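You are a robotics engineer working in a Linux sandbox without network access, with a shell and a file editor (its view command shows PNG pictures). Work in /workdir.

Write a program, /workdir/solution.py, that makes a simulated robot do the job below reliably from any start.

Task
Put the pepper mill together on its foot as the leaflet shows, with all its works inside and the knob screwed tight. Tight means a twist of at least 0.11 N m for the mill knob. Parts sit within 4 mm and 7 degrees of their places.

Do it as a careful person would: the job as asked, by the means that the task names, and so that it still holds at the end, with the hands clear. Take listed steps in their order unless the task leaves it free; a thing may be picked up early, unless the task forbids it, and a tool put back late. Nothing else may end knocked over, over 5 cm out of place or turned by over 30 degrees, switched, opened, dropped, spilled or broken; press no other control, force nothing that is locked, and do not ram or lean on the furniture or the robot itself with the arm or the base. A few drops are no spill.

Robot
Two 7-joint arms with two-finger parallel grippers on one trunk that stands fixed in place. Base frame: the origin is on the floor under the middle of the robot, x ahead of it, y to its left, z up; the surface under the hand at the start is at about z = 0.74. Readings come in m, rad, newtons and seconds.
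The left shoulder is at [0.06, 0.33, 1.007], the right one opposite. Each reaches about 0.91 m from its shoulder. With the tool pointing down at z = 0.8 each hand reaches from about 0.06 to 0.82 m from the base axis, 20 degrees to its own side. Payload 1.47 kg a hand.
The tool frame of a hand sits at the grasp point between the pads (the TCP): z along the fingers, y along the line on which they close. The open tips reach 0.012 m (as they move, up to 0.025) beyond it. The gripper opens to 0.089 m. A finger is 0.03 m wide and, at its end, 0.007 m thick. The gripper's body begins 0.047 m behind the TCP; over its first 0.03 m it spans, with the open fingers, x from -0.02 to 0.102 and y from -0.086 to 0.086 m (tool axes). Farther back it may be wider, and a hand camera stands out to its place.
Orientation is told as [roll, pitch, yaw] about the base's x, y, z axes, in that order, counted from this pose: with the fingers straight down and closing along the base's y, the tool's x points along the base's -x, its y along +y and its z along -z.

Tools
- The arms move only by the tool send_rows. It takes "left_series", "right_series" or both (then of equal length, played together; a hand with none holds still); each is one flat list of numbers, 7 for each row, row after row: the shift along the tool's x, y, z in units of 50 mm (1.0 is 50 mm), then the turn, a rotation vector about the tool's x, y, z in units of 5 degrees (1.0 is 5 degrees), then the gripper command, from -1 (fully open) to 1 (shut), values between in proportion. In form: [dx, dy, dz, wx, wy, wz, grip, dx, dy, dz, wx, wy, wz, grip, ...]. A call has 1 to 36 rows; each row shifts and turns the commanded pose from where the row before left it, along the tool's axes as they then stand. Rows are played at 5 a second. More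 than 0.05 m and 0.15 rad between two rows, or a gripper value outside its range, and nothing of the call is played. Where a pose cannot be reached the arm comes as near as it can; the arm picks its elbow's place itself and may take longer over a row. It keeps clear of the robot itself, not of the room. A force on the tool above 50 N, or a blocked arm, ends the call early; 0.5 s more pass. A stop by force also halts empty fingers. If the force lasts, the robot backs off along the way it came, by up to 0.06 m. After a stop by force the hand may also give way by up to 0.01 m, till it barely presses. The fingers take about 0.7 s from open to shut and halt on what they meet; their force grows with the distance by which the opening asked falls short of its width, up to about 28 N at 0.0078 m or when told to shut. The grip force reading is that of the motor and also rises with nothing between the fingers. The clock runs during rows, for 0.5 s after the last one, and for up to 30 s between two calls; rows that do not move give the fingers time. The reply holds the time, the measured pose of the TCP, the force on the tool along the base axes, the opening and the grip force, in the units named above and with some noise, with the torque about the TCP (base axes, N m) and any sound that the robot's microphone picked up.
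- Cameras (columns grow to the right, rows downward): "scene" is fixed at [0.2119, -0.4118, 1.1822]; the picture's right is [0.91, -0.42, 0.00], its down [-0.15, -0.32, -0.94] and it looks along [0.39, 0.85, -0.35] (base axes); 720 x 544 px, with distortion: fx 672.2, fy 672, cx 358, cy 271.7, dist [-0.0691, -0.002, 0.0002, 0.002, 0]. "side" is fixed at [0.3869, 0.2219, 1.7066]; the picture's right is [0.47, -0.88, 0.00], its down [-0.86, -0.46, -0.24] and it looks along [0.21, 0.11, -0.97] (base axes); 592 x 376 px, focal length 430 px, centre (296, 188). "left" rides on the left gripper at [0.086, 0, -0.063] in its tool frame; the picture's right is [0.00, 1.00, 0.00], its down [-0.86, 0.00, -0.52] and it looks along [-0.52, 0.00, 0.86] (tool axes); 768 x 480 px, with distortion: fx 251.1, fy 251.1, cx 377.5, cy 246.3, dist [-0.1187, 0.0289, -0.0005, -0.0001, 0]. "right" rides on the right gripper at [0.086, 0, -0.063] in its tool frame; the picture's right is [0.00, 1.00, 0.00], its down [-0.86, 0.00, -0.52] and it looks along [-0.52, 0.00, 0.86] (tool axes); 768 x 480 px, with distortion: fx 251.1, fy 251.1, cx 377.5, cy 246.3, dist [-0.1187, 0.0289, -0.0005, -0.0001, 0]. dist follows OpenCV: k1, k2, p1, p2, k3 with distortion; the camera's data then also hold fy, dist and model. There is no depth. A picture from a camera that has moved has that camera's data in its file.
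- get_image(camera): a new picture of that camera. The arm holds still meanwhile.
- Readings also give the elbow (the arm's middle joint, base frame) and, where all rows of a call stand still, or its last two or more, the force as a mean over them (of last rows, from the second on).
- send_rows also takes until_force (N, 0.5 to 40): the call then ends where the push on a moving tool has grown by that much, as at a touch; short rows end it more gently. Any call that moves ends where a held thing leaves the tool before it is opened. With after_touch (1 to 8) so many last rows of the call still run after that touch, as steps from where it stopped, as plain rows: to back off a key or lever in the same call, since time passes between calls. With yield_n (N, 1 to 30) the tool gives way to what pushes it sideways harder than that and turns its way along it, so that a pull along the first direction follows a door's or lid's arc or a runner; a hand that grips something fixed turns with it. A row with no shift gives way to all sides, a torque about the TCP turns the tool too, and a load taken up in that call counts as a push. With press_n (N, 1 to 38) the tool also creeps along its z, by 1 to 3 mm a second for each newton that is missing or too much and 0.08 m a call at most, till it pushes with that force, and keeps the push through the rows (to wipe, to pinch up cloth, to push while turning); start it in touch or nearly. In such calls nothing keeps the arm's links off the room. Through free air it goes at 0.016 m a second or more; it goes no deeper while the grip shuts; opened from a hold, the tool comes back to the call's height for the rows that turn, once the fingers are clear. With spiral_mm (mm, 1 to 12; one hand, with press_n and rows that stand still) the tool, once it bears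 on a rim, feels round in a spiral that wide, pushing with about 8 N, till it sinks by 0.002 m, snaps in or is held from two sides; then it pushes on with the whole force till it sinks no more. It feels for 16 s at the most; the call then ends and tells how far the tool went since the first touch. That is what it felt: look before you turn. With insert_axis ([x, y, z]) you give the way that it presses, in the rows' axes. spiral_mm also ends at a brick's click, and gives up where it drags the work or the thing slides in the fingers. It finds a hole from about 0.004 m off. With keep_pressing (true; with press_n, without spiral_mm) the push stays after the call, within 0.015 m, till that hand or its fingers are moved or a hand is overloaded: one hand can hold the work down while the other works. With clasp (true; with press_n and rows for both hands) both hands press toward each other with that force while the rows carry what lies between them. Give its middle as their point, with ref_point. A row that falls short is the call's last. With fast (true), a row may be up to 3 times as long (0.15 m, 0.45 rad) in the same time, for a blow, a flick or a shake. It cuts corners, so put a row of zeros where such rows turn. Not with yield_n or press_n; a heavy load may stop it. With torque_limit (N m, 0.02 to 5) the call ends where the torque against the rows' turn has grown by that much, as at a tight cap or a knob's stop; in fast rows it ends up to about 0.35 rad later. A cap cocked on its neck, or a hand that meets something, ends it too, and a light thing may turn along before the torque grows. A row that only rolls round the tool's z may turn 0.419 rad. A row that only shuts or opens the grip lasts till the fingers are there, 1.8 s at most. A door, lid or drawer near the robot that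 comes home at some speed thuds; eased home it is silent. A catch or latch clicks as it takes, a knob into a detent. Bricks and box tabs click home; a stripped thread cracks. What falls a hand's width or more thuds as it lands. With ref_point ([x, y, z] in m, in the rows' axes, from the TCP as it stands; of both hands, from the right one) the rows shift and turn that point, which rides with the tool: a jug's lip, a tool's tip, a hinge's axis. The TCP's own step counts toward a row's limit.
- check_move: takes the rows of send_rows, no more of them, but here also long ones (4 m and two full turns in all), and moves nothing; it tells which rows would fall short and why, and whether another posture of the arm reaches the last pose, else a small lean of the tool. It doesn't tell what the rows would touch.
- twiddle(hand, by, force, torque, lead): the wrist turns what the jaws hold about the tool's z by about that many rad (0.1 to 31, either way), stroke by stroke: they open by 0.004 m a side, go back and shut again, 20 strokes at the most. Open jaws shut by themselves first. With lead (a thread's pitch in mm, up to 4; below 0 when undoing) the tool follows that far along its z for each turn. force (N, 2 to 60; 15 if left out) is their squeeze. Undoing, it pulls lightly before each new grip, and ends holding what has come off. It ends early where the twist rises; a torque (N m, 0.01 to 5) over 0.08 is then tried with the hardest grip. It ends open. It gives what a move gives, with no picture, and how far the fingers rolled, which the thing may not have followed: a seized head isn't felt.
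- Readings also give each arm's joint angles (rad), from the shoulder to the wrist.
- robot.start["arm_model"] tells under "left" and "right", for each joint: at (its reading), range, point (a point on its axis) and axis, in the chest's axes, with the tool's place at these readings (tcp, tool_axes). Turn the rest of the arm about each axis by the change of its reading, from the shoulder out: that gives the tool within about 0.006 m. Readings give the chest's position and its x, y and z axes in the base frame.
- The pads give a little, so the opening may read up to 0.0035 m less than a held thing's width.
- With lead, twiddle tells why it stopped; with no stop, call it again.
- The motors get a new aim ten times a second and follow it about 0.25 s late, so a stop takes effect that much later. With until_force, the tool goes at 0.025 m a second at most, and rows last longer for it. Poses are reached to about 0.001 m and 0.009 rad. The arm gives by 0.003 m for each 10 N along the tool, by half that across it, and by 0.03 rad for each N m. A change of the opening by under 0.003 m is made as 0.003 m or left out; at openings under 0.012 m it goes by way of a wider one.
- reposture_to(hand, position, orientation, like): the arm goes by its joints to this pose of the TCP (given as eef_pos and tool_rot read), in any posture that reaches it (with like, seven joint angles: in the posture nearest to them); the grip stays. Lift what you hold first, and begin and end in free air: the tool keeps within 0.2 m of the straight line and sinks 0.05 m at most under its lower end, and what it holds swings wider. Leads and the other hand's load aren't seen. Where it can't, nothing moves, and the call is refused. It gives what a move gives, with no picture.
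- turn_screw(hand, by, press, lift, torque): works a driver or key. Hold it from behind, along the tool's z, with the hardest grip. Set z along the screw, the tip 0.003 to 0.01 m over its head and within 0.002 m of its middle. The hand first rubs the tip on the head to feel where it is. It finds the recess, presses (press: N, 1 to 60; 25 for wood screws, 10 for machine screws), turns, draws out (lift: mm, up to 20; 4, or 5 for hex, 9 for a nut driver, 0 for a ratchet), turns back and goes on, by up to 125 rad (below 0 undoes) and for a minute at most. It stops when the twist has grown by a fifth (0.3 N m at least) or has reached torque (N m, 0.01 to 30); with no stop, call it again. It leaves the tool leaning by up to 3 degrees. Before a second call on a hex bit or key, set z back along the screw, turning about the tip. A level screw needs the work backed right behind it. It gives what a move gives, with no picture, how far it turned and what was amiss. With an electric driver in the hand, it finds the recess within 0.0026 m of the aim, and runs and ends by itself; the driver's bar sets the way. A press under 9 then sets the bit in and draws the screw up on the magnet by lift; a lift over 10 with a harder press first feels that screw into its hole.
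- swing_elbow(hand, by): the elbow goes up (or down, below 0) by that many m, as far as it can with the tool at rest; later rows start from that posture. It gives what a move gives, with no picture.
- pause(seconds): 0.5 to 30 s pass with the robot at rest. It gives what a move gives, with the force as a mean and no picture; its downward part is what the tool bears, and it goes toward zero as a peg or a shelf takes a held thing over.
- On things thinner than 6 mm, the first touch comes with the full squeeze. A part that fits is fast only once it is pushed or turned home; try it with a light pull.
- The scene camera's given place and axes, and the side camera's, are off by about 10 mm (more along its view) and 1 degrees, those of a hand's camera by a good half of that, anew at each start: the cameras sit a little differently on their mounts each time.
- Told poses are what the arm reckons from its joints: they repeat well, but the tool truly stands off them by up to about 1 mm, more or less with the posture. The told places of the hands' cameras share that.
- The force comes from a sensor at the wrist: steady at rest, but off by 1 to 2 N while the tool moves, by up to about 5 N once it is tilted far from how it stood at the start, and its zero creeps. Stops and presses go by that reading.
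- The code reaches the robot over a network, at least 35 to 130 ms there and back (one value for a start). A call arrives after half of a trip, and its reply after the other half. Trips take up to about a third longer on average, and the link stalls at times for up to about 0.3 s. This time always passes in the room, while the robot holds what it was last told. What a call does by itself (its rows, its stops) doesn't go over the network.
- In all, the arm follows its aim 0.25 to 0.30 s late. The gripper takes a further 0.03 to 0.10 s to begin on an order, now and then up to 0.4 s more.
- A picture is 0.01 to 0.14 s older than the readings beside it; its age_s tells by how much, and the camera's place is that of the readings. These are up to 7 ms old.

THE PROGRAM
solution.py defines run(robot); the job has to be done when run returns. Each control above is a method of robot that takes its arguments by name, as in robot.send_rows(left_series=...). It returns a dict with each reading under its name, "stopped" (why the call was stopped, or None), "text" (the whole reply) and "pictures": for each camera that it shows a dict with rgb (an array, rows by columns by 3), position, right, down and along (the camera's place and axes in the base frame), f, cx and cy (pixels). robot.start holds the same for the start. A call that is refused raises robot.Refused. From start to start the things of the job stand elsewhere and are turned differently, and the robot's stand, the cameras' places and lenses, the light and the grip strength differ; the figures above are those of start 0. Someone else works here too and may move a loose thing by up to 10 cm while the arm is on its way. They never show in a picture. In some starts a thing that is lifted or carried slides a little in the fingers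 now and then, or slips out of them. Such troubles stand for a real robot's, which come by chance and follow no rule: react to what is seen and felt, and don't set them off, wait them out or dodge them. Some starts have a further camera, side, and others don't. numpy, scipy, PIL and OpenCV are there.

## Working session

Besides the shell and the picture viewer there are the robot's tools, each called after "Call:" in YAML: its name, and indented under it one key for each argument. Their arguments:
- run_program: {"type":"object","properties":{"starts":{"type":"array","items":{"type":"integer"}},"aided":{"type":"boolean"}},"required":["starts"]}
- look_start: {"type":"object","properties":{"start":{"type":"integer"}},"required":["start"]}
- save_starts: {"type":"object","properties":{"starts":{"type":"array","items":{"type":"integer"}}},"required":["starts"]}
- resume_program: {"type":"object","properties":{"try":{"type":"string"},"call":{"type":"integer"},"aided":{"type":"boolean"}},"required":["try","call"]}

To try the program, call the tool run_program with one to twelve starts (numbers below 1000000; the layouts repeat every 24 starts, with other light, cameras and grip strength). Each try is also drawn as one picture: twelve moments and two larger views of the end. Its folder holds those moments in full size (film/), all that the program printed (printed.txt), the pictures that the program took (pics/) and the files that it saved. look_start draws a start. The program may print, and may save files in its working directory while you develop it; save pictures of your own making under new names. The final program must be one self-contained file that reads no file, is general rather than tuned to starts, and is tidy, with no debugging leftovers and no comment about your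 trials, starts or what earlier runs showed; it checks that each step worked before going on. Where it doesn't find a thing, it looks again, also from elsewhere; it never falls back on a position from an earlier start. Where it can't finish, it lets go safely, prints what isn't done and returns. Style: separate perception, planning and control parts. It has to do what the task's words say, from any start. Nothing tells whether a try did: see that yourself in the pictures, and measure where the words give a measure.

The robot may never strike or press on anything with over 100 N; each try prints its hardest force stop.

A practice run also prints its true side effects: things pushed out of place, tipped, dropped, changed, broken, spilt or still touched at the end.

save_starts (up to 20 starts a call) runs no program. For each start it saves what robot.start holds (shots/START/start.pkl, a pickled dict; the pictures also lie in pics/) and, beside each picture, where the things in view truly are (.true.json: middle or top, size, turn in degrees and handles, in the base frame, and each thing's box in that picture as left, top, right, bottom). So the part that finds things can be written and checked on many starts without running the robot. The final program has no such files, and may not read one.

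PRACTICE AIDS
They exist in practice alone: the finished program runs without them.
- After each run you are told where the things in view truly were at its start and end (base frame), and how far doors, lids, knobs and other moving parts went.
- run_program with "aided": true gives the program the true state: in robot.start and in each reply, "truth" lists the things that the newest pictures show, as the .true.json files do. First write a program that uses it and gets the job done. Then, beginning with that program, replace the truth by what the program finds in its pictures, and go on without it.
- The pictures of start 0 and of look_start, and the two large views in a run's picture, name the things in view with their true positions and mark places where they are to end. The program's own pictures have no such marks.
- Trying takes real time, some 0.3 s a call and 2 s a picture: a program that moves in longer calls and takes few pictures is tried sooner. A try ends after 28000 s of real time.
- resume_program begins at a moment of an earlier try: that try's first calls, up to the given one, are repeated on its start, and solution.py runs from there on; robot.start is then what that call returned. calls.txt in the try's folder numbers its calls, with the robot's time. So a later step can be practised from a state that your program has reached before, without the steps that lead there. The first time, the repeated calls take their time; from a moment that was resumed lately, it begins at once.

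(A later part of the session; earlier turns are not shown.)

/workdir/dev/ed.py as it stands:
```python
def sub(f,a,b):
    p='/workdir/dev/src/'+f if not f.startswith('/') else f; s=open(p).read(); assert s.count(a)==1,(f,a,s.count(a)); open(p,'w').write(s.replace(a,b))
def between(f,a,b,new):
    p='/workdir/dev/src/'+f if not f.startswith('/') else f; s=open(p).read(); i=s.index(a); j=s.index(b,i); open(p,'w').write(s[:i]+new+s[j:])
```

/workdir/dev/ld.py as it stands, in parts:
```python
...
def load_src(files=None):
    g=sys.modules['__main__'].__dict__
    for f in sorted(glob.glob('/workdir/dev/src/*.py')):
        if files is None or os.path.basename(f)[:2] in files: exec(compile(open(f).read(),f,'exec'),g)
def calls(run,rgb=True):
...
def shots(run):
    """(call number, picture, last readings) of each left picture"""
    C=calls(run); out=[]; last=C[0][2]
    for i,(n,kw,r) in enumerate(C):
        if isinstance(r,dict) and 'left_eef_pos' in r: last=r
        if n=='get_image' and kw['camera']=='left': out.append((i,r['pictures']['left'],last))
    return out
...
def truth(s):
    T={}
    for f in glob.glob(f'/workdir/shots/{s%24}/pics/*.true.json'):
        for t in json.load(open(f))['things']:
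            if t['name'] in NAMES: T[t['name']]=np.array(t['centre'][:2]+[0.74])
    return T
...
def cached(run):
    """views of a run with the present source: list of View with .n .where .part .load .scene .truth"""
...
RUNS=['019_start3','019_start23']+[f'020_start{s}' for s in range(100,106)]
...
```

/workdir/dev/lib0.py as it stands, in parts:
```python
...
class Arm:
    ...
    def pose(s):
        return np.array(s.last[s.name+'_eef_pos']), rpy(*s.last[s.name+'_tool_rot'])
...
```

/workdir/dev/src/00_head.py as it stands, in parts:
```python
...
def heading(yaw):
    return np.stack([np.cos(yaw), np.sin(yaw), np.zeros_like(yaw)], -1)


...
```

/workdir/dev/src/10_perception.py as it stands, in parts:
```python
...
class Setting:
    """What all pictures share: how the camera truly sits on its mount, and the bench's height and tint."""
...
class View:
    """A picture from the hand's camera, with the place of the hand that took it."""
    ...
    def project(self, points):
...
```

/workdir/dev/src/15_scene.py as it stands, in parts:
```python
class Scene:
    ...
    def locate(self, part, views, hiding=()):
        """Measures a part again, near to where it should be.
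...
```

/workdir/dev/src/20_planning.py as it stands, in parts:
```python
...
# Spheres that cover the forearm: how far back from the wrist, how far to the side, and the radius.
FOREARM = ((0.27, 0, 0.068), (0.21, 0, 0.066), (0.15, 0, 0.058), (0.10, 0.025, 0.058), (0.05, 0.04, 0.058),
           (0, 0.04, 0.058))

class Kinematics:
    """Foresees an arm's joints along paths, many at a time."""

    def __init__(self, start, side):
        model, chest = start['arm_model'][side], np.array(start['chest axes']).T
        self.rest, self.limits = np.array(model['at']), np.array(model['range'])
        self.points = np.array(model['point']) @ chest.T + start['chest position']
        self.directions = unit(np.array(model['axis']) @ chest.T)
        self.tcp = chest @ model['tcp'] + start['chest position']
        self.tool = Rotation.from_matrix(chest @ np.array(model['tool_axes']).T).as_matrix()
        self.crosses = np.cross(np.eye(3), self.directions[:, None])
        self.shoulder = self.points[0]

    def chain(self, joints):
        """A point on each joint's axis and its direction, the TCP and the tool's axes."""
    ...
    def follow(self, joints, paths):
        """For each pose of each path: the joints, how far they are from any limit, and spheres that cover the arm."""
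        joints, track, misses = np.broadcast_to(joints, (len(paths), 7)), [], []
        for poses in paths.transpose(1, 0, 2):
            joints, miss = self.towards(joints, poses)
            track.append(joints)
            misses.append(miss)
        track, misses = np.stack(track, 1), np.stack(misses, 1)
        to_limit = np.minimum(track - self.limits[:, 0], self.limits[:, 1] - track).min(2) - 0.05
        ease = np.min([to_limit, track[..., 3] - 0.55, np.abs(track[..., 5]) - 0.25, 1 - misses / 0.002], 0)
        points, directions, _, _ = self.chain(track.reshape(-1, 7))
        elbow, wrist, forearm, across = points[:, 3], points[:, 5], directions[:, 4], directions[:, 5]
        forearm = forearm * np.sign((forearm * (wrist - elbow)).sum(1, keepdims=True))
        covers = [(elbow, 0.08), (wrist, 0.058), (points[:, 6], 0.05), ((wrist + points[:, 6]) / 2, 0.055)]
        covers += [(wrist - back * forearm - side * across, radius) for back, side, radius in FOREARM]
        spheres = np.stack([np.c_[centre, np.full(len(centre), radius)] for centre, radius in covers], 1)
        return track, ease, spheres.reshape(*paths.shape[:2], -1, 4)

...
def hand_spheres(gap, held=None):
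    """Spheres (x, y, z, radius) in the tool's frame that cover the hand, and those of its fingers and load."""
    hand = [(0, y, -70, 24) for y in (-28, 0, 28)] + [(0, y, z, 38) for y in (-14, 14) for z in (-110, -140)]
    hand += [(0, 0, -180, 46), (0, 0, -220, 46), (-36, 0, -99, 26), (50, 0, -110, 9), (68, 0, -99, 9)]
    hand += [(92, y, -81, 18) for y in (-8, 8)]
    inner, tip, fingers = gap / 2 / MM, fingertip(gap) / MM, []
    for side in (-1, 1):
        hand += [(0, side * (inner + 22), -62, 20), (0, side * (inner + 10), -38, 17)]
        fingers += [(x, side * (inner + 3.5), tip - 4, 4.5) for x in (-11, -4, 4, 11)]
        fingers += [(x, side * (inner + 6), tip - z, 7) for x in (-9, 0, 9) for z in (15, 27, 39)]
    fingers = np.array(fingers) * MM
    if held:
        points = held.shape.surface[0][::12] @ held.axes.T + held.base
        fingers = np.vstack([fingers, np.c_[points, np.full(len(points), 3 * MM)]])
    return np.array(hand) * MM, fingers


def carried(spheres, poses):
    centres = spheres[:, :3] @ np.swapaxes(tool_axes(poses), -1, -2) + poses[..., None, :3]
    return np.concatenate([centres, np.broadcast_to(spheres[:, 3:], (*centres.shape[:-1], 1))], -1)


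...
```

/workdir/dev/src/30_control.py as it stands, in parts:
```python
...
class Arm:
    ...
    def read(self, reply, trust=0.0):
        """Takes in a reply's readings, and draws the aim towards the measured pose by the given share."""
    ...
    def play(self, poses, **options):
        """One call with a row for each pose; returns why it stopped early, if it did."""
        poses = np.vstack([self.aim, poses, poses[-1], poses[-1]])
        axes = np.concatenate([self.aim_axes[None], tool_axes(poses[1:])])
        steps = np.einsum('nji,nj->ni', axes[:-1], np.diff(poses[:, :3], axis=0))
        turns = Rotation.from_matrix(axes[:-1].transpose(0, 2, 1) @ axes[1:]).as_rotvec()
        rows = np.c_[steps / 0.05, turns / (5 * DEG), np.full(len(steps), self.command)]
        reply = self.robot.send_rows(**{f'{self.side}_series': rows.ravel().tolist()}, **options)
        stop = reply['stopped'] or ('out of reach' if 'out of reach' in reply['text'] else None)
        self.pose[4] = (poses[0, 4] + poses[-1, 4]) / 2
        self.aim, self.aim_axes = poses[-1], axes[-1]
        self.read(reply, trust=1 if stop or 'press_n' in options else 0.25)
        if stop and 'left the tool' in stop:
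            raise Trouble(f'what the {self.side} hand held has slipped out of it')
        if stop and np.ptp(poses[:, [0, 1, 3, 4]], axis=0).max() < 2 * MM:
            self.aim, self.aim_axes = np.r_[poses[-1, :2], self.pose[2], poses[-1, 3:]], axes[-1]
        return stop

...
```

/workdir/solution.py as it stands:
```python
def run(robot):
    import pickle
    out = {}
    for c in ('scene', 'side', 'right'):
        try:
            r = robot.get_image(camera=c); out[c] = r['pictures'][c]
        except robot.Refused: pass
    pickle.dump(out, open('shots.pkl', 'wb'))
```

View /tmp/a.png

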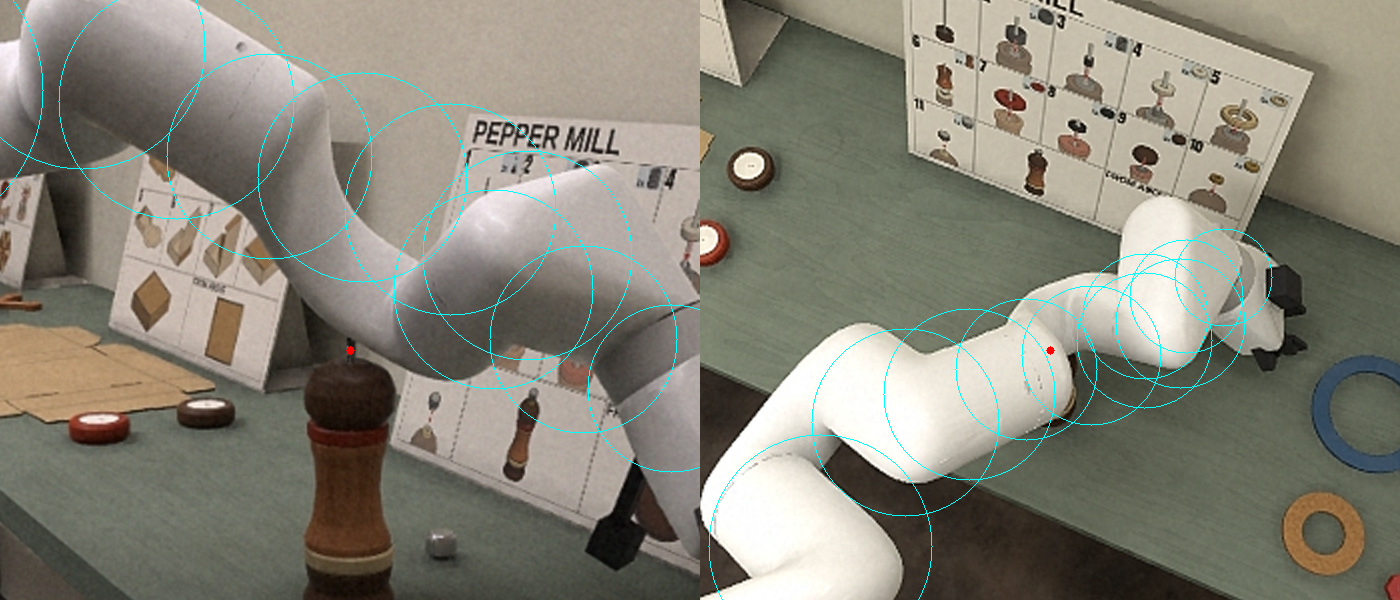

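```bash
cd /workdir && cat > /tmp/e7.py <<'EOF'
import sys,re; sys.path.insert(0,'/workdir/dev')
from ed import *
f='20_planning.py'
between(f,'FOREARM = ','class Kinematics','''FOREARM = np.array([(270, 0, 68), (205, 0, 63), (165, 35, 55), (120, 68, 42), (80, 78, 42), (40, 78, 46), (0, 72, 54),
                    (0, 35, 56), (0, 0, 54)]) * MM


''')
sub(f,"covers = [(elbow, 0.08), (wrist, 0.058), (points[:, 6], 0.05), ((wrist + points[:, 6]) / 2, 0.055)]","covers = [(elbow, 0.095), (points[:, 6], 0.05), ((wrist + points[:, 6]) / 2, 0.055)]")
sub(f,"wrist - back * forearm - side * across","wrist - back * forearm + side * across")
sub(f,"hand += [(0, 0, -180, 46), (0, 0, -220, 46), (-36","hand += [(0, 0, z, 48) for z in (-180, -220, -255, -285)]\n    hand += [(-36")
EOF
python3 /tmp/e7.py; cat > /tmp/t.py <<'EOF'
import sys; sys.path.insert(0,'/workdir/dev')
from ld import *
load_src()
def spheres(start,r,side):
    K=Kinematics(start,side); j=np.array(r[side+'_joint angles']); p,d,tcp,ax=K.chain(j[None]); yaw=np.arctan2(-ax[0,0,1],ax[0,1,1]); pose=np.r_[tcp[0],np.arctan2(ax[0,:,2]@heading(yaw),-ax[0,2,2]),yaw]
    return np.vstack([K.follow(j,pose[None,None])[2][0,0],carried(hand_spheres(0.04)[0],pose)[7:11]])
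def draw(pic,S,k=2):
    v=View(pic,Setting(),np.zeros(3),np.eye(3),0.05); im=cv2.resize(pic['rgb'][:,:,::-1],None,fx=k,fy=k,interpolation=cv2.INTER_CUBIC)
    for s in S:
        z=(s[:3]-v.eye)@v.axes[:,2]
        if z>0.15: uv=v.project(s[:3])*k; cv2.circle(im,tuple(uv.astype(int)),int(k*s[3]*pic['f']/z),(255,0,0),1)
    return v,im
C=calls('025_start118',False); P=pickle.load(open('runs/026_start118/shots.pkl','rb')); S=spheres(C[0][2],C[220][2],'left'); T=[]
for c,pic in P.items():
    if c=='right': continue
    v,im=draw(pic,S); uv=(v.project(np.array([0.596,0.212,0.915]))*2).astype(int)
    im=cv2.copyMakeBorder(im,400,400,400,400,0); T.append(im[uv[1]+50:uv[1]+550,uv[0]+50:uv[0]+750])
lv=np.hypot(S[:,0]-0.596,S[:,1]-0.212); print((np.hypot(np.maximum(lv-0.003,0),np.maximum(S[:,2]-0.915,0))-S[:,3])*1e3)
st=pickle.load(open('shots/0/start.pkl','rb')); S=np.vstack([spheres(st,st,s) for s in('left','right')])
B=[cv2.resize(draw(st['pictures'][c],S)[1],(700,480),interpolation=cv2.INTER_AREA) for c in ('scene','side')]
cv2.imwrite('/tmp/a.png',np.vstack([np.hstack(T),np.hstack(B)]))
EOF
python3 /tmp/t.py
```

```text
[204.86 139.3   82.42 167.54 113.77  72.17  35.69   1.91 -14.41   2.25  14.85  42.15 125.3  109.48 103.12 103.98]
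```

View /tmp/a.png

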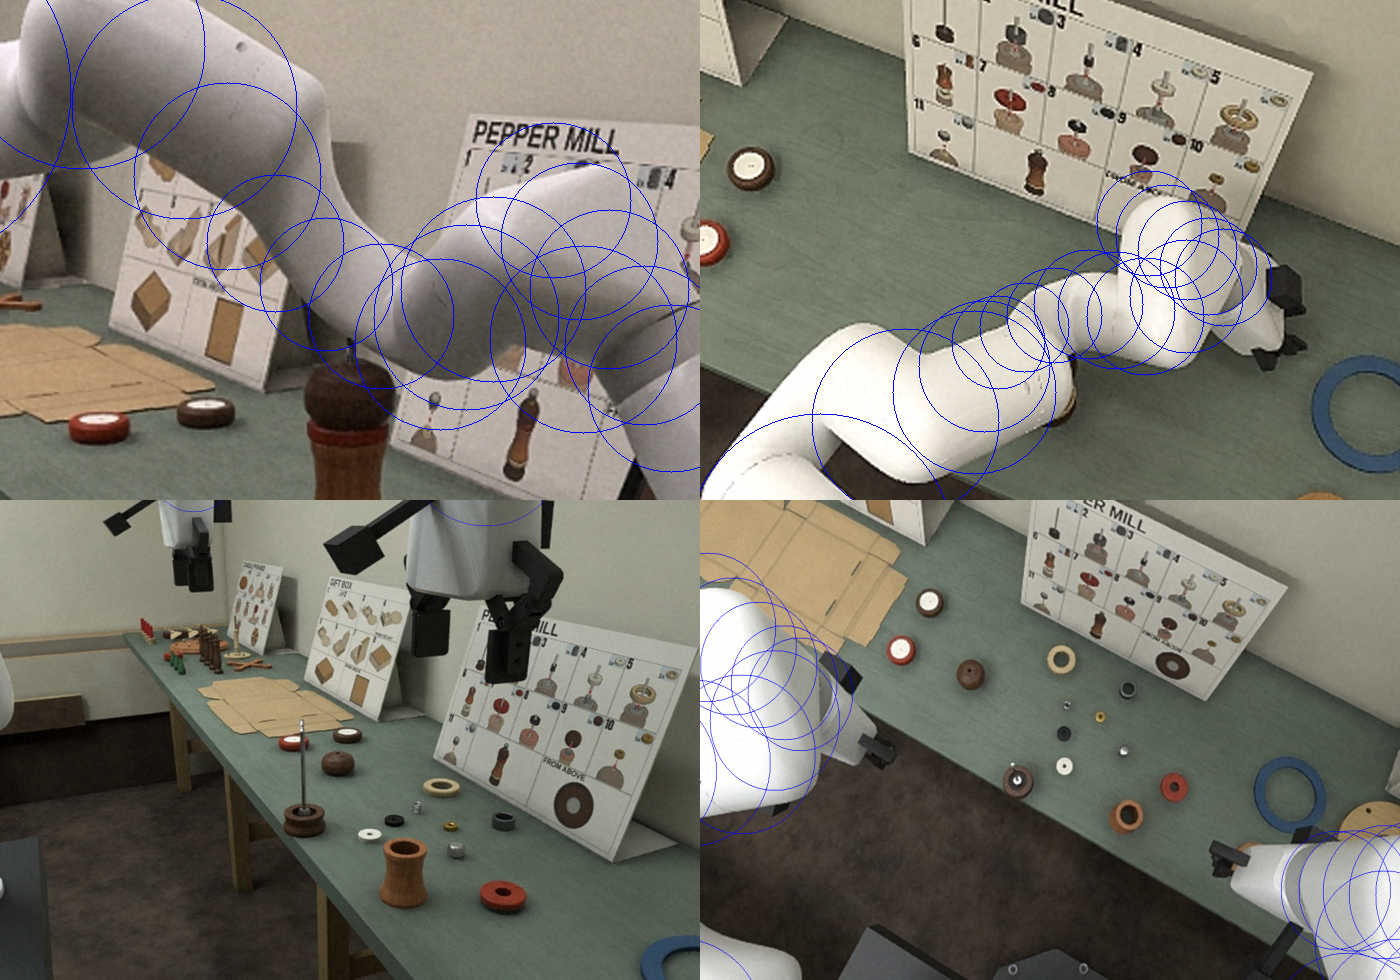

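```bash
cd /workdir && python3 - <<'EOF'
import sys; sys.path.insert(0,'/workdir/dev')
from ed import *
sub('20_planning.py',"(165, 35, 55), (120, 68, 42), (80, 78, 42), (40, 78, 46), (0, 72, 54),\n                    (0, 35, 56), (0, 0, 54)]","(165, 25, 55), (120, 58, 42), (80, 70, 40), (40, 72, 42), (0, 65, 50),\n                    (0, 30, 54), (0, 0, 54)]")
sub('30_control.py',"""('out of reach' if 'out of reach' in reply['text'] else None)""","""next((line for line in reply['text'].splitlines()
                                         if 'out of reach' in line or 'leant on' in line), None)""")
EOF
echo ok
```

```text
ok
```

Call:
resume_program:
  try: "025_start118"
  call: 302

```text
start 118: the program ran to its end; ended at 638 s after 3 calls; force stops 0; side effects: mill foot is still touched; mill band is still touched; picture: runs/027_start118/film.png
truly, at the start (base frame, m): mill foot middle [0.594, 0.154, 0.827], turned -146.0 degrees; ring burr middle [0.691, 0.109, 0.749], turned -77.0 degrees; mill spring middle [0.749, 0.062, 0.748], turned -8.0 degrees; shaft guide middle [0.581, -0.029, 0.744], turned -17.0 degrees; maple band middle [0.636, 0.482, 0.746], turned 13.0 degrees; mill barrel middle [0.756, 0.134, 0.775], turned 82.0 degrees; mill collar middle [0.527, 0.257, 0.748], turned -31.0 degrees; drive disc middle [0.658, 0.3, 0.744], turned 95.0 degrees; mill head middle [0.744, 0.425, 0.759], turned 92.0 degrees; brass spacer middle [0.771, -0.002, 0.744], turned -111.0 degrees; mill knob middle [0.699, 0.252, 0.75], turned -145.0 degrees; cork collar middle [0.58, -0.118, 0.744], turned -90.0 degrees; clamp knob middle [0.555, -0.21, 0.749], turned -90.0 degrees; rim pad middle [0.73, -0.128, 0.744], turned -90.0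 degrees; clamp knob middle [0.555, -0.276, 0.749], turned -90.0 degrees; tea light holder middle [0.61, 0.667, 0.749], turned -90.0 degrees
truly, at the end (base frame, m): mill foot middle [0.596, 0.212, 0.827], turned -160.0 degrees; maple band middle [0.596, 0.212, 0.776], turned -11.0 degrees; mill barrel middle [0.596, 0.213, 0.817], turned 8.0 degrees; mill collar middle [0.596, 0.213, 0.854], turned -42.0 degrees; mill head middle [0.596, 0.212, 0.881], turned 45.0 degrees; brass spacer middle [0.596, 0.211, 0.904], turned -174.0 degrees; mill knob middle [0.596, 0.212, 0.923], turned 10.0 degrees; pepper mill leaflet middle [0.883, 0.292, 0.887], turned -90.0 degrees; cork collar middle [0.58, -0.118, 0.744], turned -90.0 degrees; rim pad middle [0.73, -0.128, 0.744], turned -90.0 degrees; clamp knob middle [0.555, -0.21, 0.749], turned -90.0 degrees
truly, parts that move: gift box inner wall turns from 90 (shut) to 0 (open) degrees: 0 at the start, 0 to 0 on the way, 0 at the end; gift box wall top turns from 90 (shut) to 0 (open) degrees: -0 at the start, -0 to -0 on the way, -0 at the end; gift box front wall turns from 90 (shut) to 0 (open) degrees: -0 at the start, -0 to -0 on the way, -0 at the end; gift box left front ear turns from 90 (shut) to 0 (open) degrees: -0 at the start, -0 to -0 on the way, -0 at the end; gift box right front ear turns from 90 (shut) to 0 (open) degrees: -0 at the start, -0 to -0 on the way, -0 at the end
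```

```bash
cd /workdir && python3 - <<'EOF'
s=open('/tmp/t.py').read(); s=s[:s.index("C=calls(")]+'''
C=calls('025_start118',False); P=pickle.load(open('runs/027_start118/shots.pkl','rb')); S=np.vstack([spheres(C[0][2],C[302][2],s) for s in ('left','right')])
cv2.imwrite('/tmp/a.png',np.hstack([cv2.resize(draw(P[c],S)[1],(760,540),interpolation=cv2.INTER_AREA) for c in ('scene','side')]))
'''
open('/tmp/t2.py','w').write(s)
EOF
python3 /tmp/t2.py
```

```text
(no output)
```

View /tmp/a.png

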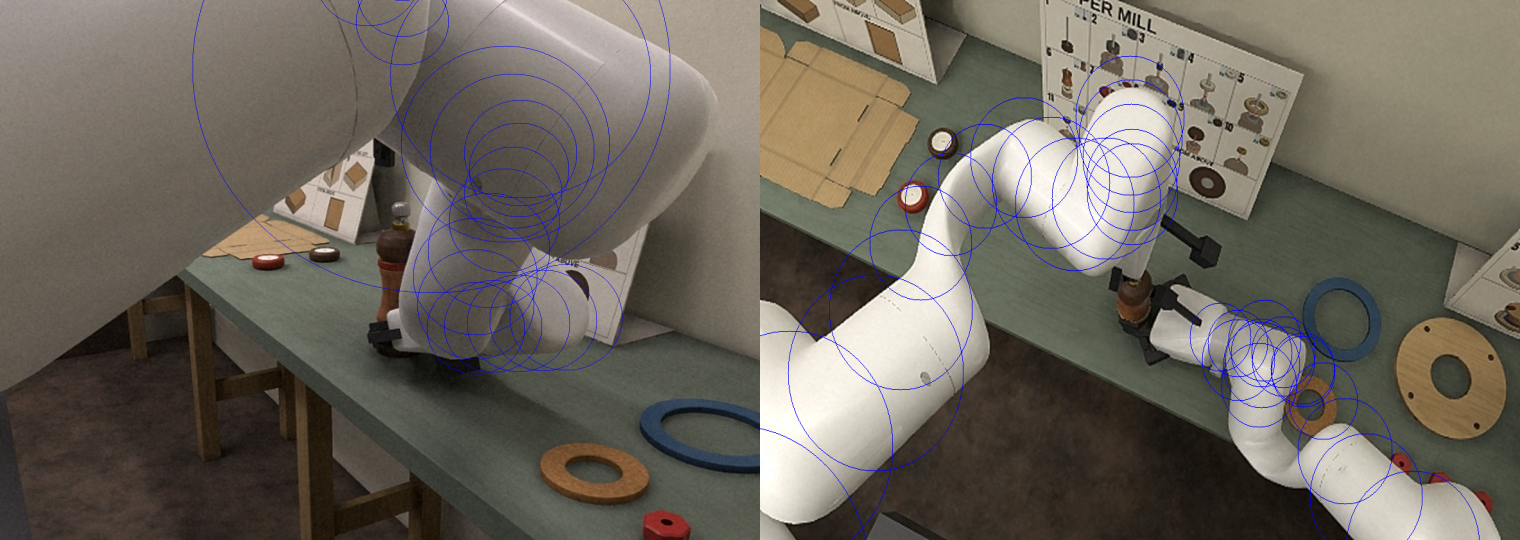

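```bash
cd /workdir && python3 - <<'EOF'
import sys; sys.path.insert(0,'/workdir/dev')
from ed import *
f='20_planning.py'
sub(f,"(205, 0, 63)","(205, -8, 66)")
sub(f,"(0, 30, 54), (0, 0, 54)]","(0, 20, 54), (0, -25, 54)]")
sub(f,"        self.shoulder = self.points[0]\n","        self.shoulder, self.mirror = self.points[0], 1 if side == 'left' else -1\n")
sub(f,"directions[:, 4], directions[:, 5]","directions[:, 4], self.mirror * directions[:, 5]")
EOF
python3 /tmp/t2.py; python3 - <<'EOF'
import cv2; im=cv2.imread('/tmp/a.png'); cv2.imwrite('/tmp/a.png',im[:,760:])
EOF
cat > dev/t_bias.py <<'EOF'
"""belief errors (tool axes x,y as level ahead/left) of load and foot when over the shaft"""
import sys; sys.path.insert(0,'/workdir/dev')
from ld import *
load_src()
from collections import defaultdict; R=defaultdict(list)
for run in RUNS+['021_start105','021_start106','021_start107']:
    seen=set()
    for v in cached(run):
        if v.part and v.part is not FOOT and v.part in v.truth and FOOT in v.truth and v.part not in seen and v.load and np.hypot(*(v.tcp-v.truth[FOOT])[:2])<0.05 and v.tcp[2]>0.93:
            seen.add(v.part); yaw=np.arctan2(-v.tool[0,1],v.tool[1,1]); A=np.array([heading(yaw),heading(yaw+np.pi/2)]); lean=np.arctan2(v.tool[:,2]@A[0],-v.tool[2,2])
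            held=v.load.carried(v.tcp,v.tool)
            try: f=v.scene.locate(FOOT,[v],[held])
            except Trouble: continue
            R[v.part.name,round(lean/DEG/38)].append(np.r_[A@(held.middle-v.truth[v.part]),A@(f.middle-v.truth[FOOT])]*1e3)
for k,x in R.items():
    x=np.array(x); d=x[:,:2]-x[:,2:]; print(f'{k[0]:13s}',k[1],len(x),'load',x[:,:2].mean(0),x[:,:2].std(0),'foot',x[:,2:].mean(0),x[:,2:].std(0),'miss',d.mean(0),d.std(0))
EOF
python3 dev/t_bias.py
```

```text
ring burr     1 11 load [-0.09  0.5 ] [0.93 0.31] foot [-0.07  0.65] [0.9  0.49] miss [-0.02 -0.15] [0.91 0.35]
spring        1 11 load [0.04 0.42] [2.08 0.7 ] foot [-0.48  0.33] [0.86 0.48] miss [0.52 0.09] [2.03 0.73]
shaft guide   1 11 load [-0.39  0.25] [1.01 0.49] foot [-0.34  0.44] [0.83 0.49] miss [-0.04 -0.19] [0.75 0.47]
maple band    1 11 load [ 0.6  -0.02] [1.12 0.62] foot [0.28 0.39] [0.72 0.62] miss [ 0.32 -0.41] [1.37 0.92]
barrel        1 11 load [0.63 0.42] [0.48 0.35] foot [0.08 0.72] [0.89 0.48] miss [ 0.55 -0.3 ] [0.96 0.41]
collar        1 11 load [ 2.44 -0.63] [1.23 1.31] foot [ 0.44 -0.01] [1.2  0.77] miss [ 2.01 -0.62] [1.63 1.52]
drive disc    0 10 load [1.39 0.35] [0.71 0.63] foot [0.07 0.25] [1.14 0.68] miss [1.32 0.1 ] [1.09 0.43]
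head          0 10 load [-0.07  0.35] [0.81 0.73] foot [0.27 0.61] [1.15 0.72] miss [-0.35 -0.26] [1.24 0.71]
brass spacer  1 6 load [0.86 0.29] [1.04 0.96] foot [0.5  0.78] [1.08 0.4 ] miss [ 0.36 -0.49] [1.35 0.89]
knob          0 10 load [-0.26 -0.36] [2.61 0.85] foot [ 1.06 -0.08] [0.84 0.67] miss [-1.31 -0.28] [2.5  0.91]
head          1 1 load [ 0.27 -0.2 ] [0. 0.] foot [2.15 1.52] [0. 0.] miss [-1.88 -1.71] [0. 0.]
brass spacer  0 4 load [0.82 0.48] [0.8  0.57] foot [0.41 0.06] [1.14 1.15] miss [0.42 0.41] [0.48 0.63]
drive disc    1 1 load [ 0.56 -0.33] [0. 0.] foot [-0.37 -0.59] [0. 0.] miss [0.93 0.26] [0. 0.]
```

View /tmp/a.png

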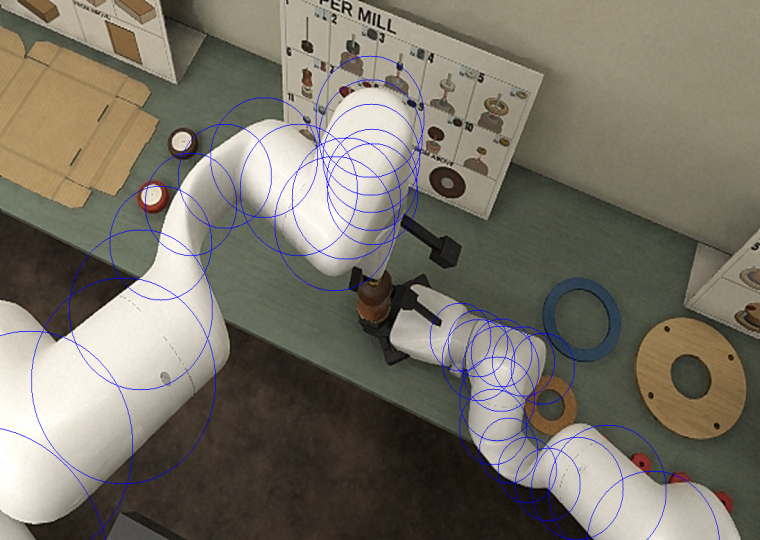

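```bash
cd /workdir && ls dev dev/src && wc -l dev/src/* && cat dev/build.sh && cat dev/src/00_head* dev/src/05_parts*
```

```text
dev:
build.sh
cal0.py
cal1.pkl
cal1.py
cal13.pkl
camerr.py
core0.py
ed.py
exp.sh
exp_drop.py
fastviews.py
fitprof.py
found13.pkl
getviews.py
hold1.py
hold2.py
hold3.py
hold4.py
hold5.py
kin0.py
ld.py
lib0.py
m1.png
mkresume.py
ov.py
plansim.py
prof.py
rec.py
replay.py
s1.py
src
story.py
sum.sh
t_bias.py
t_close.py
t_k6.py
t_knob.py
t_knob2.py
t_knob3.py
t_knob4.py
t_knob5.py
t_lie.py
t_lie2.py
t_lie3.py
t_loc.py
t_mill.py
t_pres.py
t_seat.py
t_seat2.py
t_spring.py
t_spring2.py
texts.py
u.py
world13.pkl

dev/src:
00_head.py
05_parts.py
10_perception.py
15_scene.py
20_planning.py
30_control.py
40_job.py
  212 dev/src/00_head.py
   66 dev/src/05_parts.py
  396 dev/src/10_perception.py
  115 dev/src/15_scene.py
  406 dev/src/20_planning.py
  121 dev/src/30_control.py
  358 dev/src/40_job.py
 1674 total
cd /workdir; cat dev/src/*.py > solution.py; [ "$1" = final ] || cat dev/rec.py >> solution.py; python3 -c "import solution"
"""Puts a pepper mill together on its foot and screws the knob tight.

The left hand looks, fetches the parts and threads them on the shaft. The right hand holds the foot
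while the knob is turned. Lengths are in metres and angles in radians, in the base frame.

A pose is (x, y, z, lean, yaw) of a TCP whose jaws close level. With a lean of 0 the fingers point
down; above 0 they point along the yaw with the camera underneath, below 0 against it with the
camera on top. The yaw is never wrapped, because the wrist cannot turn for ever.
"""
import itertools
from collections import Counter
from contextlib import suppress
from dataclasses import dataclass, replace
from functools import cached_property

import cv2
import numpy as np
from scipy import ndimage
from scipy.optimize import least_squares, linear_sum_assignment
from scipy.spatial.transform import Rotation

MM = 1e-3
DEG = np.pi / 180
UP = np.array([0.0, 0.0, 1.0])
TOOL_DOWN = np.diag([-1.0, 1.0, -1.0])
WIDEST_GAP = 0.0888
FINGER_HALF_WIDTH = 0.015
CAMERA_PLACE = np.array([0.0862, 0.0, -0.0632])
BENCH_SPAN = ((0.35, 1.05), (-0.4, 0.9))
CELL = 6 * MM


class Trouble(Exception):
    """A step did not work out."""


# ======================================================================================
# Geometry
# ======================================================================================

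def unit(vectors):
    return vectors / np.maximum(np.linalg.norm(vectors, axis=-1, keepdims=True), 1e-12)


def turn(rotation_vector):
    return Rotation.from_rotvec(rotation_vector).as_matrix()


def wrapped(angle):
    return (angle + np.pi) % (2 * np.pi) - np.pi


def heading(yaw):
    return np.stack([np.cos(yaw), np.sin(yaw), np.zeros_like(yaw)], -1)


def tool_axes(poses):
    """The tool's x, y and z as the columns of a matrix, for one pose or many."""
    lean, ahead = poses[..., 3:4], heading(poses[..., 4])
    return np.stack([-np.cos(lean) * ahead - np.sin(lean) * UP, heading(poses[..., 4] + np.pi / 2),
                     np.sin(lean) * ahead - np.cos(lean) * UP], -1)


def pose_placing(tool_point, point, lean, yaw):
    """The pose that brings a point of the tool to a point of the room."""
    pose = np.array([0.0, 0.0, 0.0, lean, yaw])
    pose[:3] = point - tool_axes(pose) @ tool_point
    return pose


def shifted(pose, shift=(0.0, 0.0, 0.0), up=0.0, back=0.0):
    """A pose moved without turning; back is level and towards the camera's side of the hand."""
    return pose + np.r_[np.asarray(shift) + up * UP - back * heading(pose[4]), 0.0, 0.0]


def fingertip(gap):
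    """How far the fingers reach beyond the TCP at an opening; they swing on a parallel linkage."""
    return np.sqrt(0.055 ** 2 - (gap / 2 - 0.0089) ** 2) - 0.030


class Lathe:
    """A turned shape: closed (radius, height) profiles, each listed counter-clockwise.

    Corners that are sharper than the crease angle show as lines on it.
    """

    def __init__(self, *profiles, crease=60 * DEG):
        self.crease, self.profiles = crease, [np.asarray(profile, float) for profile in profiles]
        self.start = np.vstack(self.profiles)
        self.end = np.vstack([np.roll(profile, -1, 0) for profile in self.profiles])
        before = np.vstack([np.roll(profile, 1, 0) for profile in self.profiles])
        self.normal = unit((self.end - self.start)[:, ::-1] * [1, -1])
        self.normal_before = unit((self.start - before)[:, ::-1] * [1, -1])
        self.radius, self.height = self.start.max(0)

    @cached_property
    def surface(self):
        """Points spread evenly over the surface, and their normals."""
        index = np.arange(600)
        area = np.linalg.norm(self.end - self.start, axis=1) * (self.start + self.end)[:, 0]
        segment = np.searchsorted(np.cumsum(area) / area.sum(), (index + 0.5) / len(index))
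        share, outward = (0.15 + 0.7 * (index * 0.7549 % 1))[:, None], heading(index * 2.39996)
        place = self.start[segment] * (1 - share) + self.end[segment] * share
        return [pair[:, :1] * outward + pair[:, 1:] * UP for pair in (place, self.normal[segment])]

    def contour(self, eye, spacing):
        """Points and tangents of the outlines and creases that face an eye, in the shape's frame."""
        far, bearing = np.hypot(*eye[:2]), np.arctan2(eye[1], eye[0])
        points, tangents = [np.zeros((0, 3))], [np.zeros((0, 3))]
        for start, end, normal, before in zip(self.start, self.end, self.normal, self.normal_before):
            if start[0] > 0:
                count = int(np.clip(2 * np.pi * start[0] / spacing, 16, 96))
                angles = (np.arange(count) + 0.5) * 2 * np.pi / count
                sight = np.stack([far * np.cos(angles) - start[0], np.full(count, eye[2] - start[1])], 1)
                front, front_before = sight @ normal > 0, sight @ before > 0
                angles = angles[(front != front_before) | (front & (normal @ before < np.cos(self.crease)))] + bearing
                points.append(start[0] * heading(angles) + start[1] * UP)
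                tangents.append(heading(angles + np.pi / 2))
            grazing = normal @ start - normal[1] * eye[2]
            if start[0] + end[0] > 0 and abs(grazing) < abs(normal[0]) * far:
                count = max(1, round(np.linalg.norm(end - start) / spacing))
                line = start + (end - start) * ((np.arange(count) + 0.5) / count)[:, None]
                for angle in bearing + np.array([-1, 1]) * np.arccos(grazing / (normal[0] * far)):
                    plane = np.array([heading(angle), UP])
                    points.append(line @ plane)
                    tangents.append(np.tile(unit(end - start) @ plane, (count, 1)))
        return np.vstack(points), np.vstack(tangents)

    def hits(self, points, ways, skip):
        """How far each ray goes, beyond skip, until it meets the shape; inf for a miss."""
        (outward, upward), level = self.normal.T, (self.normal * self.start).sum(1)
        (x, y, z), (dx, dy, dz) = points.T[:, :, None], ways.T[:, :, None]
        rest, fall, span = level - upward * z, -upward * dz, self.end - self.start
        a = outward ** 2 * (dx * dx + dy * dy) - fall ** 2
        b = outward ** 2 * (x * dx + y * dy) - rest * fall
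        c = outward ** 2 * (x * x + y * y) - rest ** 2
        nearest = np.full(a.shape, np.inf)
        with np.errstate(all='ignore'):
            root = np.where(outward == 0, 0, np.sqrt(b * b - a * c))
            for length in ((-b - root) / a, (-b + root) / a):
                radius = np.hypot(x + length * dx, y + length * dy) - self.start[:, 0]
                height = z + length * dz - self.start[:, 1]
                share = (radius * span[:, 0] + height * span[:, 1]) / (span ** 2).sum(1)
                met = (np.abs(share - 0.5) <= 0.5) & (np.abs(radius * outward + height * upward) < 1e-6)
                nearest = np.where(met & (length > skip) & (length < nearest), length, nearest)
        return nearest.min(1)


class Body:
    """A turned shape somewhere in the room, given by its middle and the direction of its axis."""

    def __init__(self, shape, middle, axis=UP):
        self.shape, self.middle, self.axis = shape, np.array(middle, float), unit(np.array(axis, float))
        self.base = self.middle - self.axis * shape.height / 2
        across = unit(np.cross(np.eye(3)[np.argmin(np.abs(self.axis))], self.axis))
        self.axes = np.stack([across, np.cross(self.axis, across), self.axis], 1)

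    @property
    def tilt(self):
        return np.arccos(np.clip(self.axis[2], -1, 1))

    @property
    def upright(self):
        return self.tilt < 15 * DEG

    @property
    def lying(self):
        return bool(15 * DEG <= self.tilt < 165 * DEG)

    @property
    def lowest(self):
        return self.base[2] + (self.shape.start @ [-np.sin(self.tilt), self.axis[2]]).min()

    @property
    def bulk(self):
        """The point that most of it lies around."""
        return self.base + self.axis * self.shape.surface[0][:, 2].mean()

    @property
    def spread(self):
        """How far it reaches out from its middle, seen from above."""
        return np.hypot(self.shape.radius, self.lying * self.shape.height / 2)

    def overlaps(self, other):
        return np.hypot(*(self.middle - other.middle)[:2]) < max(self.shape.radius, other.shape.radius)

    def shifted(self, shift):
        return Body(self.shape, self.middle + shift, self.axis)

    def resting(self, bench):
        return self.shifted((bench - self.lowest) * UP)

    def moved(self, twist):
        """Shifted by the first three numbers and turned about its middle by the last three."""
        return Body(self.shape, self.middle + twist[:3], turn(twist[3:]) @ self.axis)

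    def carried(self, tcp, tool):
        """In the room, for a body given in the tool's frame."""
        return Body(self.shape, tcp + tool @ self.middle, tool @ self.axis)

    def in_tool(self, tcp, tool):
        return Body(self.shape, (self.middle - tcp) @ tool, self.axis @ tool)

    def hides(self, points, eye):
        sight = eye - points
        length, ways = np.linalg.norm(sight, axis=1), unit(sight)
        hidden = (np.linalg.norm(np.cross(self.middle - points, ways), axis=1)
                  < np.hypot(self.shape.radius, self.shape.height / 2))
        hidden[hidden] = self.shape.hits((points[hidden] - self.base) @ self.axes, ways[hidden] @ self.axes,
                                         skip=1.5 * MM) < length[hidden]
        return hidden


# ======================================================================================
# The mill's parts
# ======================================================================================

@dataclass(frozen=True, eq=False)
class Part:
    name: str
    shape: Lathe
    colour: tuple  # logarithm of its red, green and blue over the bench's
    seat: float  # height of its underside over the bench in the finished mill
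    grip_height: float  # where the fingers end, over its underside
    grip_width: float
    leans: tuple  # of the hand, such that it keeps clear of the shaft down to the seat
    reversible: bool = False
    slack: float = 5.2 * MM  # measured lower than this over its seat, it is past every ledge that it can catch on
    girth: float = None  # where along its axis it is taken when it has fallen, if not in the middle
    ribbed: Lathe = None  # its shape with the lines that tell which way it lies, where the outline does not


def profile(*corners, **options):
    return Lathe(np.array(corners) * MM, **options)


def ring(bore, outside, height):
    return profile((bore, 0), (outside, 0), (outside, height), (bore, height))


SLANT = 38 * DEG
COIL = profile((4.2, 0), (6.5, 0), (6.7, 4), (6.5, 8), (6.7, 12), (6.5, 16), (4.2, 16), crease=3 * DEG)
FOOT = Part('foot', profile((0, 0), (27.2, 0), (28.8, 3), (29, 9), (25, 17), (26.5, 23), (27.2, 30), (17, 30), (17, 20),
                            (10, 20), (7, 34), (2.7, 34), (2.7, 175), (0, 175)),
            (-0.42, -0.65, -0.70), 0, 135 * MM, 5.5 * MM, (SLANT,), girth=55 * MM)
STACK = (
    Part('ring burr', ring(11.7, 15.7, 18), (-0.50, -0.52, -0.48), 20 * MM, 11 * MM, 31.8 * MM, (SLANT,), True),
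    Part('spring', ring(4.2, 6.2, 16), (-0.06, -0.11, -0.04), 34 * MM, 6 * MM, 13.7 * MM, (SLANT,), True, ribbed=COIL),
    Part('shaft guide', ring(3.3, 15.3, 9), (0.58, 0.50, 0.54), 50 * MM, 1.5 * MM, 30.7 * MM, (SLANT,), True),
    Part('maple band', ring(16.5, 28.1, 12), (0.45, 0.29, 0.16), 30 * MM, 2 * MM, 56.2 * MM, (SLANT,), True),
    Part('barrel', profile((16.3, 0), (26.9, 0), (27.5, 4), (25.4, 10.6), (21.7, 22.6), (20.2, 36), (20.6, 50),
                           (23.5, 63.6), (23.9, 70), (16.3, 70)),
         (-0.14, -0.55, -0.78), 42 * MM, 45 * MM, 47.4 * MM, (SLANT,)),
    Part('collar', profile((9, 0), (15.3, 0), (15.3, 6), (25.1, 6), (25.1, 16), (9, 16)),
         (0.19, -0.56, -0.68), 106 * MM, 7.5 * MM, 50.3 * MM, (SLANT,), slack=3.8 * MM, girth=11 * MM),
    Part('drive disc', ring(4.3, 13.8, 8), (-0.74, -0.79, -0.69), 122 * MM, 1.5 * MM, 28.1 * MM, (0, SLANT), True),
    Part('head', profile((15, 0), (21.5, 0), (27, 8), (28.2, 18), (25.8, 27.5), (21.4, 33.2), (12, 38), (3.5, 38),
                         (3.5, 9), (15, 9)),
         (-0.28, -0.57, -0.68), 122 * MM, 6 * MM, 56.2 * MM, (0, SLANT)),
    Part('brass spacer', ring(3.3, 9.8, 8), (0.22, 0.02, -0.45), 160 * MM, 1.5 * MM, 20 * MM, (0, SLANT), True),
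)
KNOB = Part('knob', profile((4.5, 0), (8.2, 0), (8.2, 5), (10.9, 5), (10.9, 15.5), (7.9, 19.1), (0, 19.5), (0, 10),
                            (3.2, 10), (3.2, 1.5), crease=45 * DEG),
            (0.04, 0.01, 0.04), 168 * MM, 4 * MM, 21.8 * MM, (0,), slack=10 * MM)
PARTS = (FOOT, *STACK, KNOB)
SHAFT_TOP = FOOT.shape.height
THREAD_PITCH = 1 * MM
AIMED_TWIST = 0.15  # N m, safely over the 0.11 that count as tight


def mill_shape(parts):
    """The foot with these parts on their seats."""
    return Lathe(*(part.shape.profiles[0] + [0, part.seat] for part in (FOOT, *parts)))


def on_mill(shape, foot_base, height=0.0):
    """An upright body on the mill's axis, with its underside at a height over the foot's."""
    return Body(shape, foot_base + (height + shape.height / 2) * UP)
```

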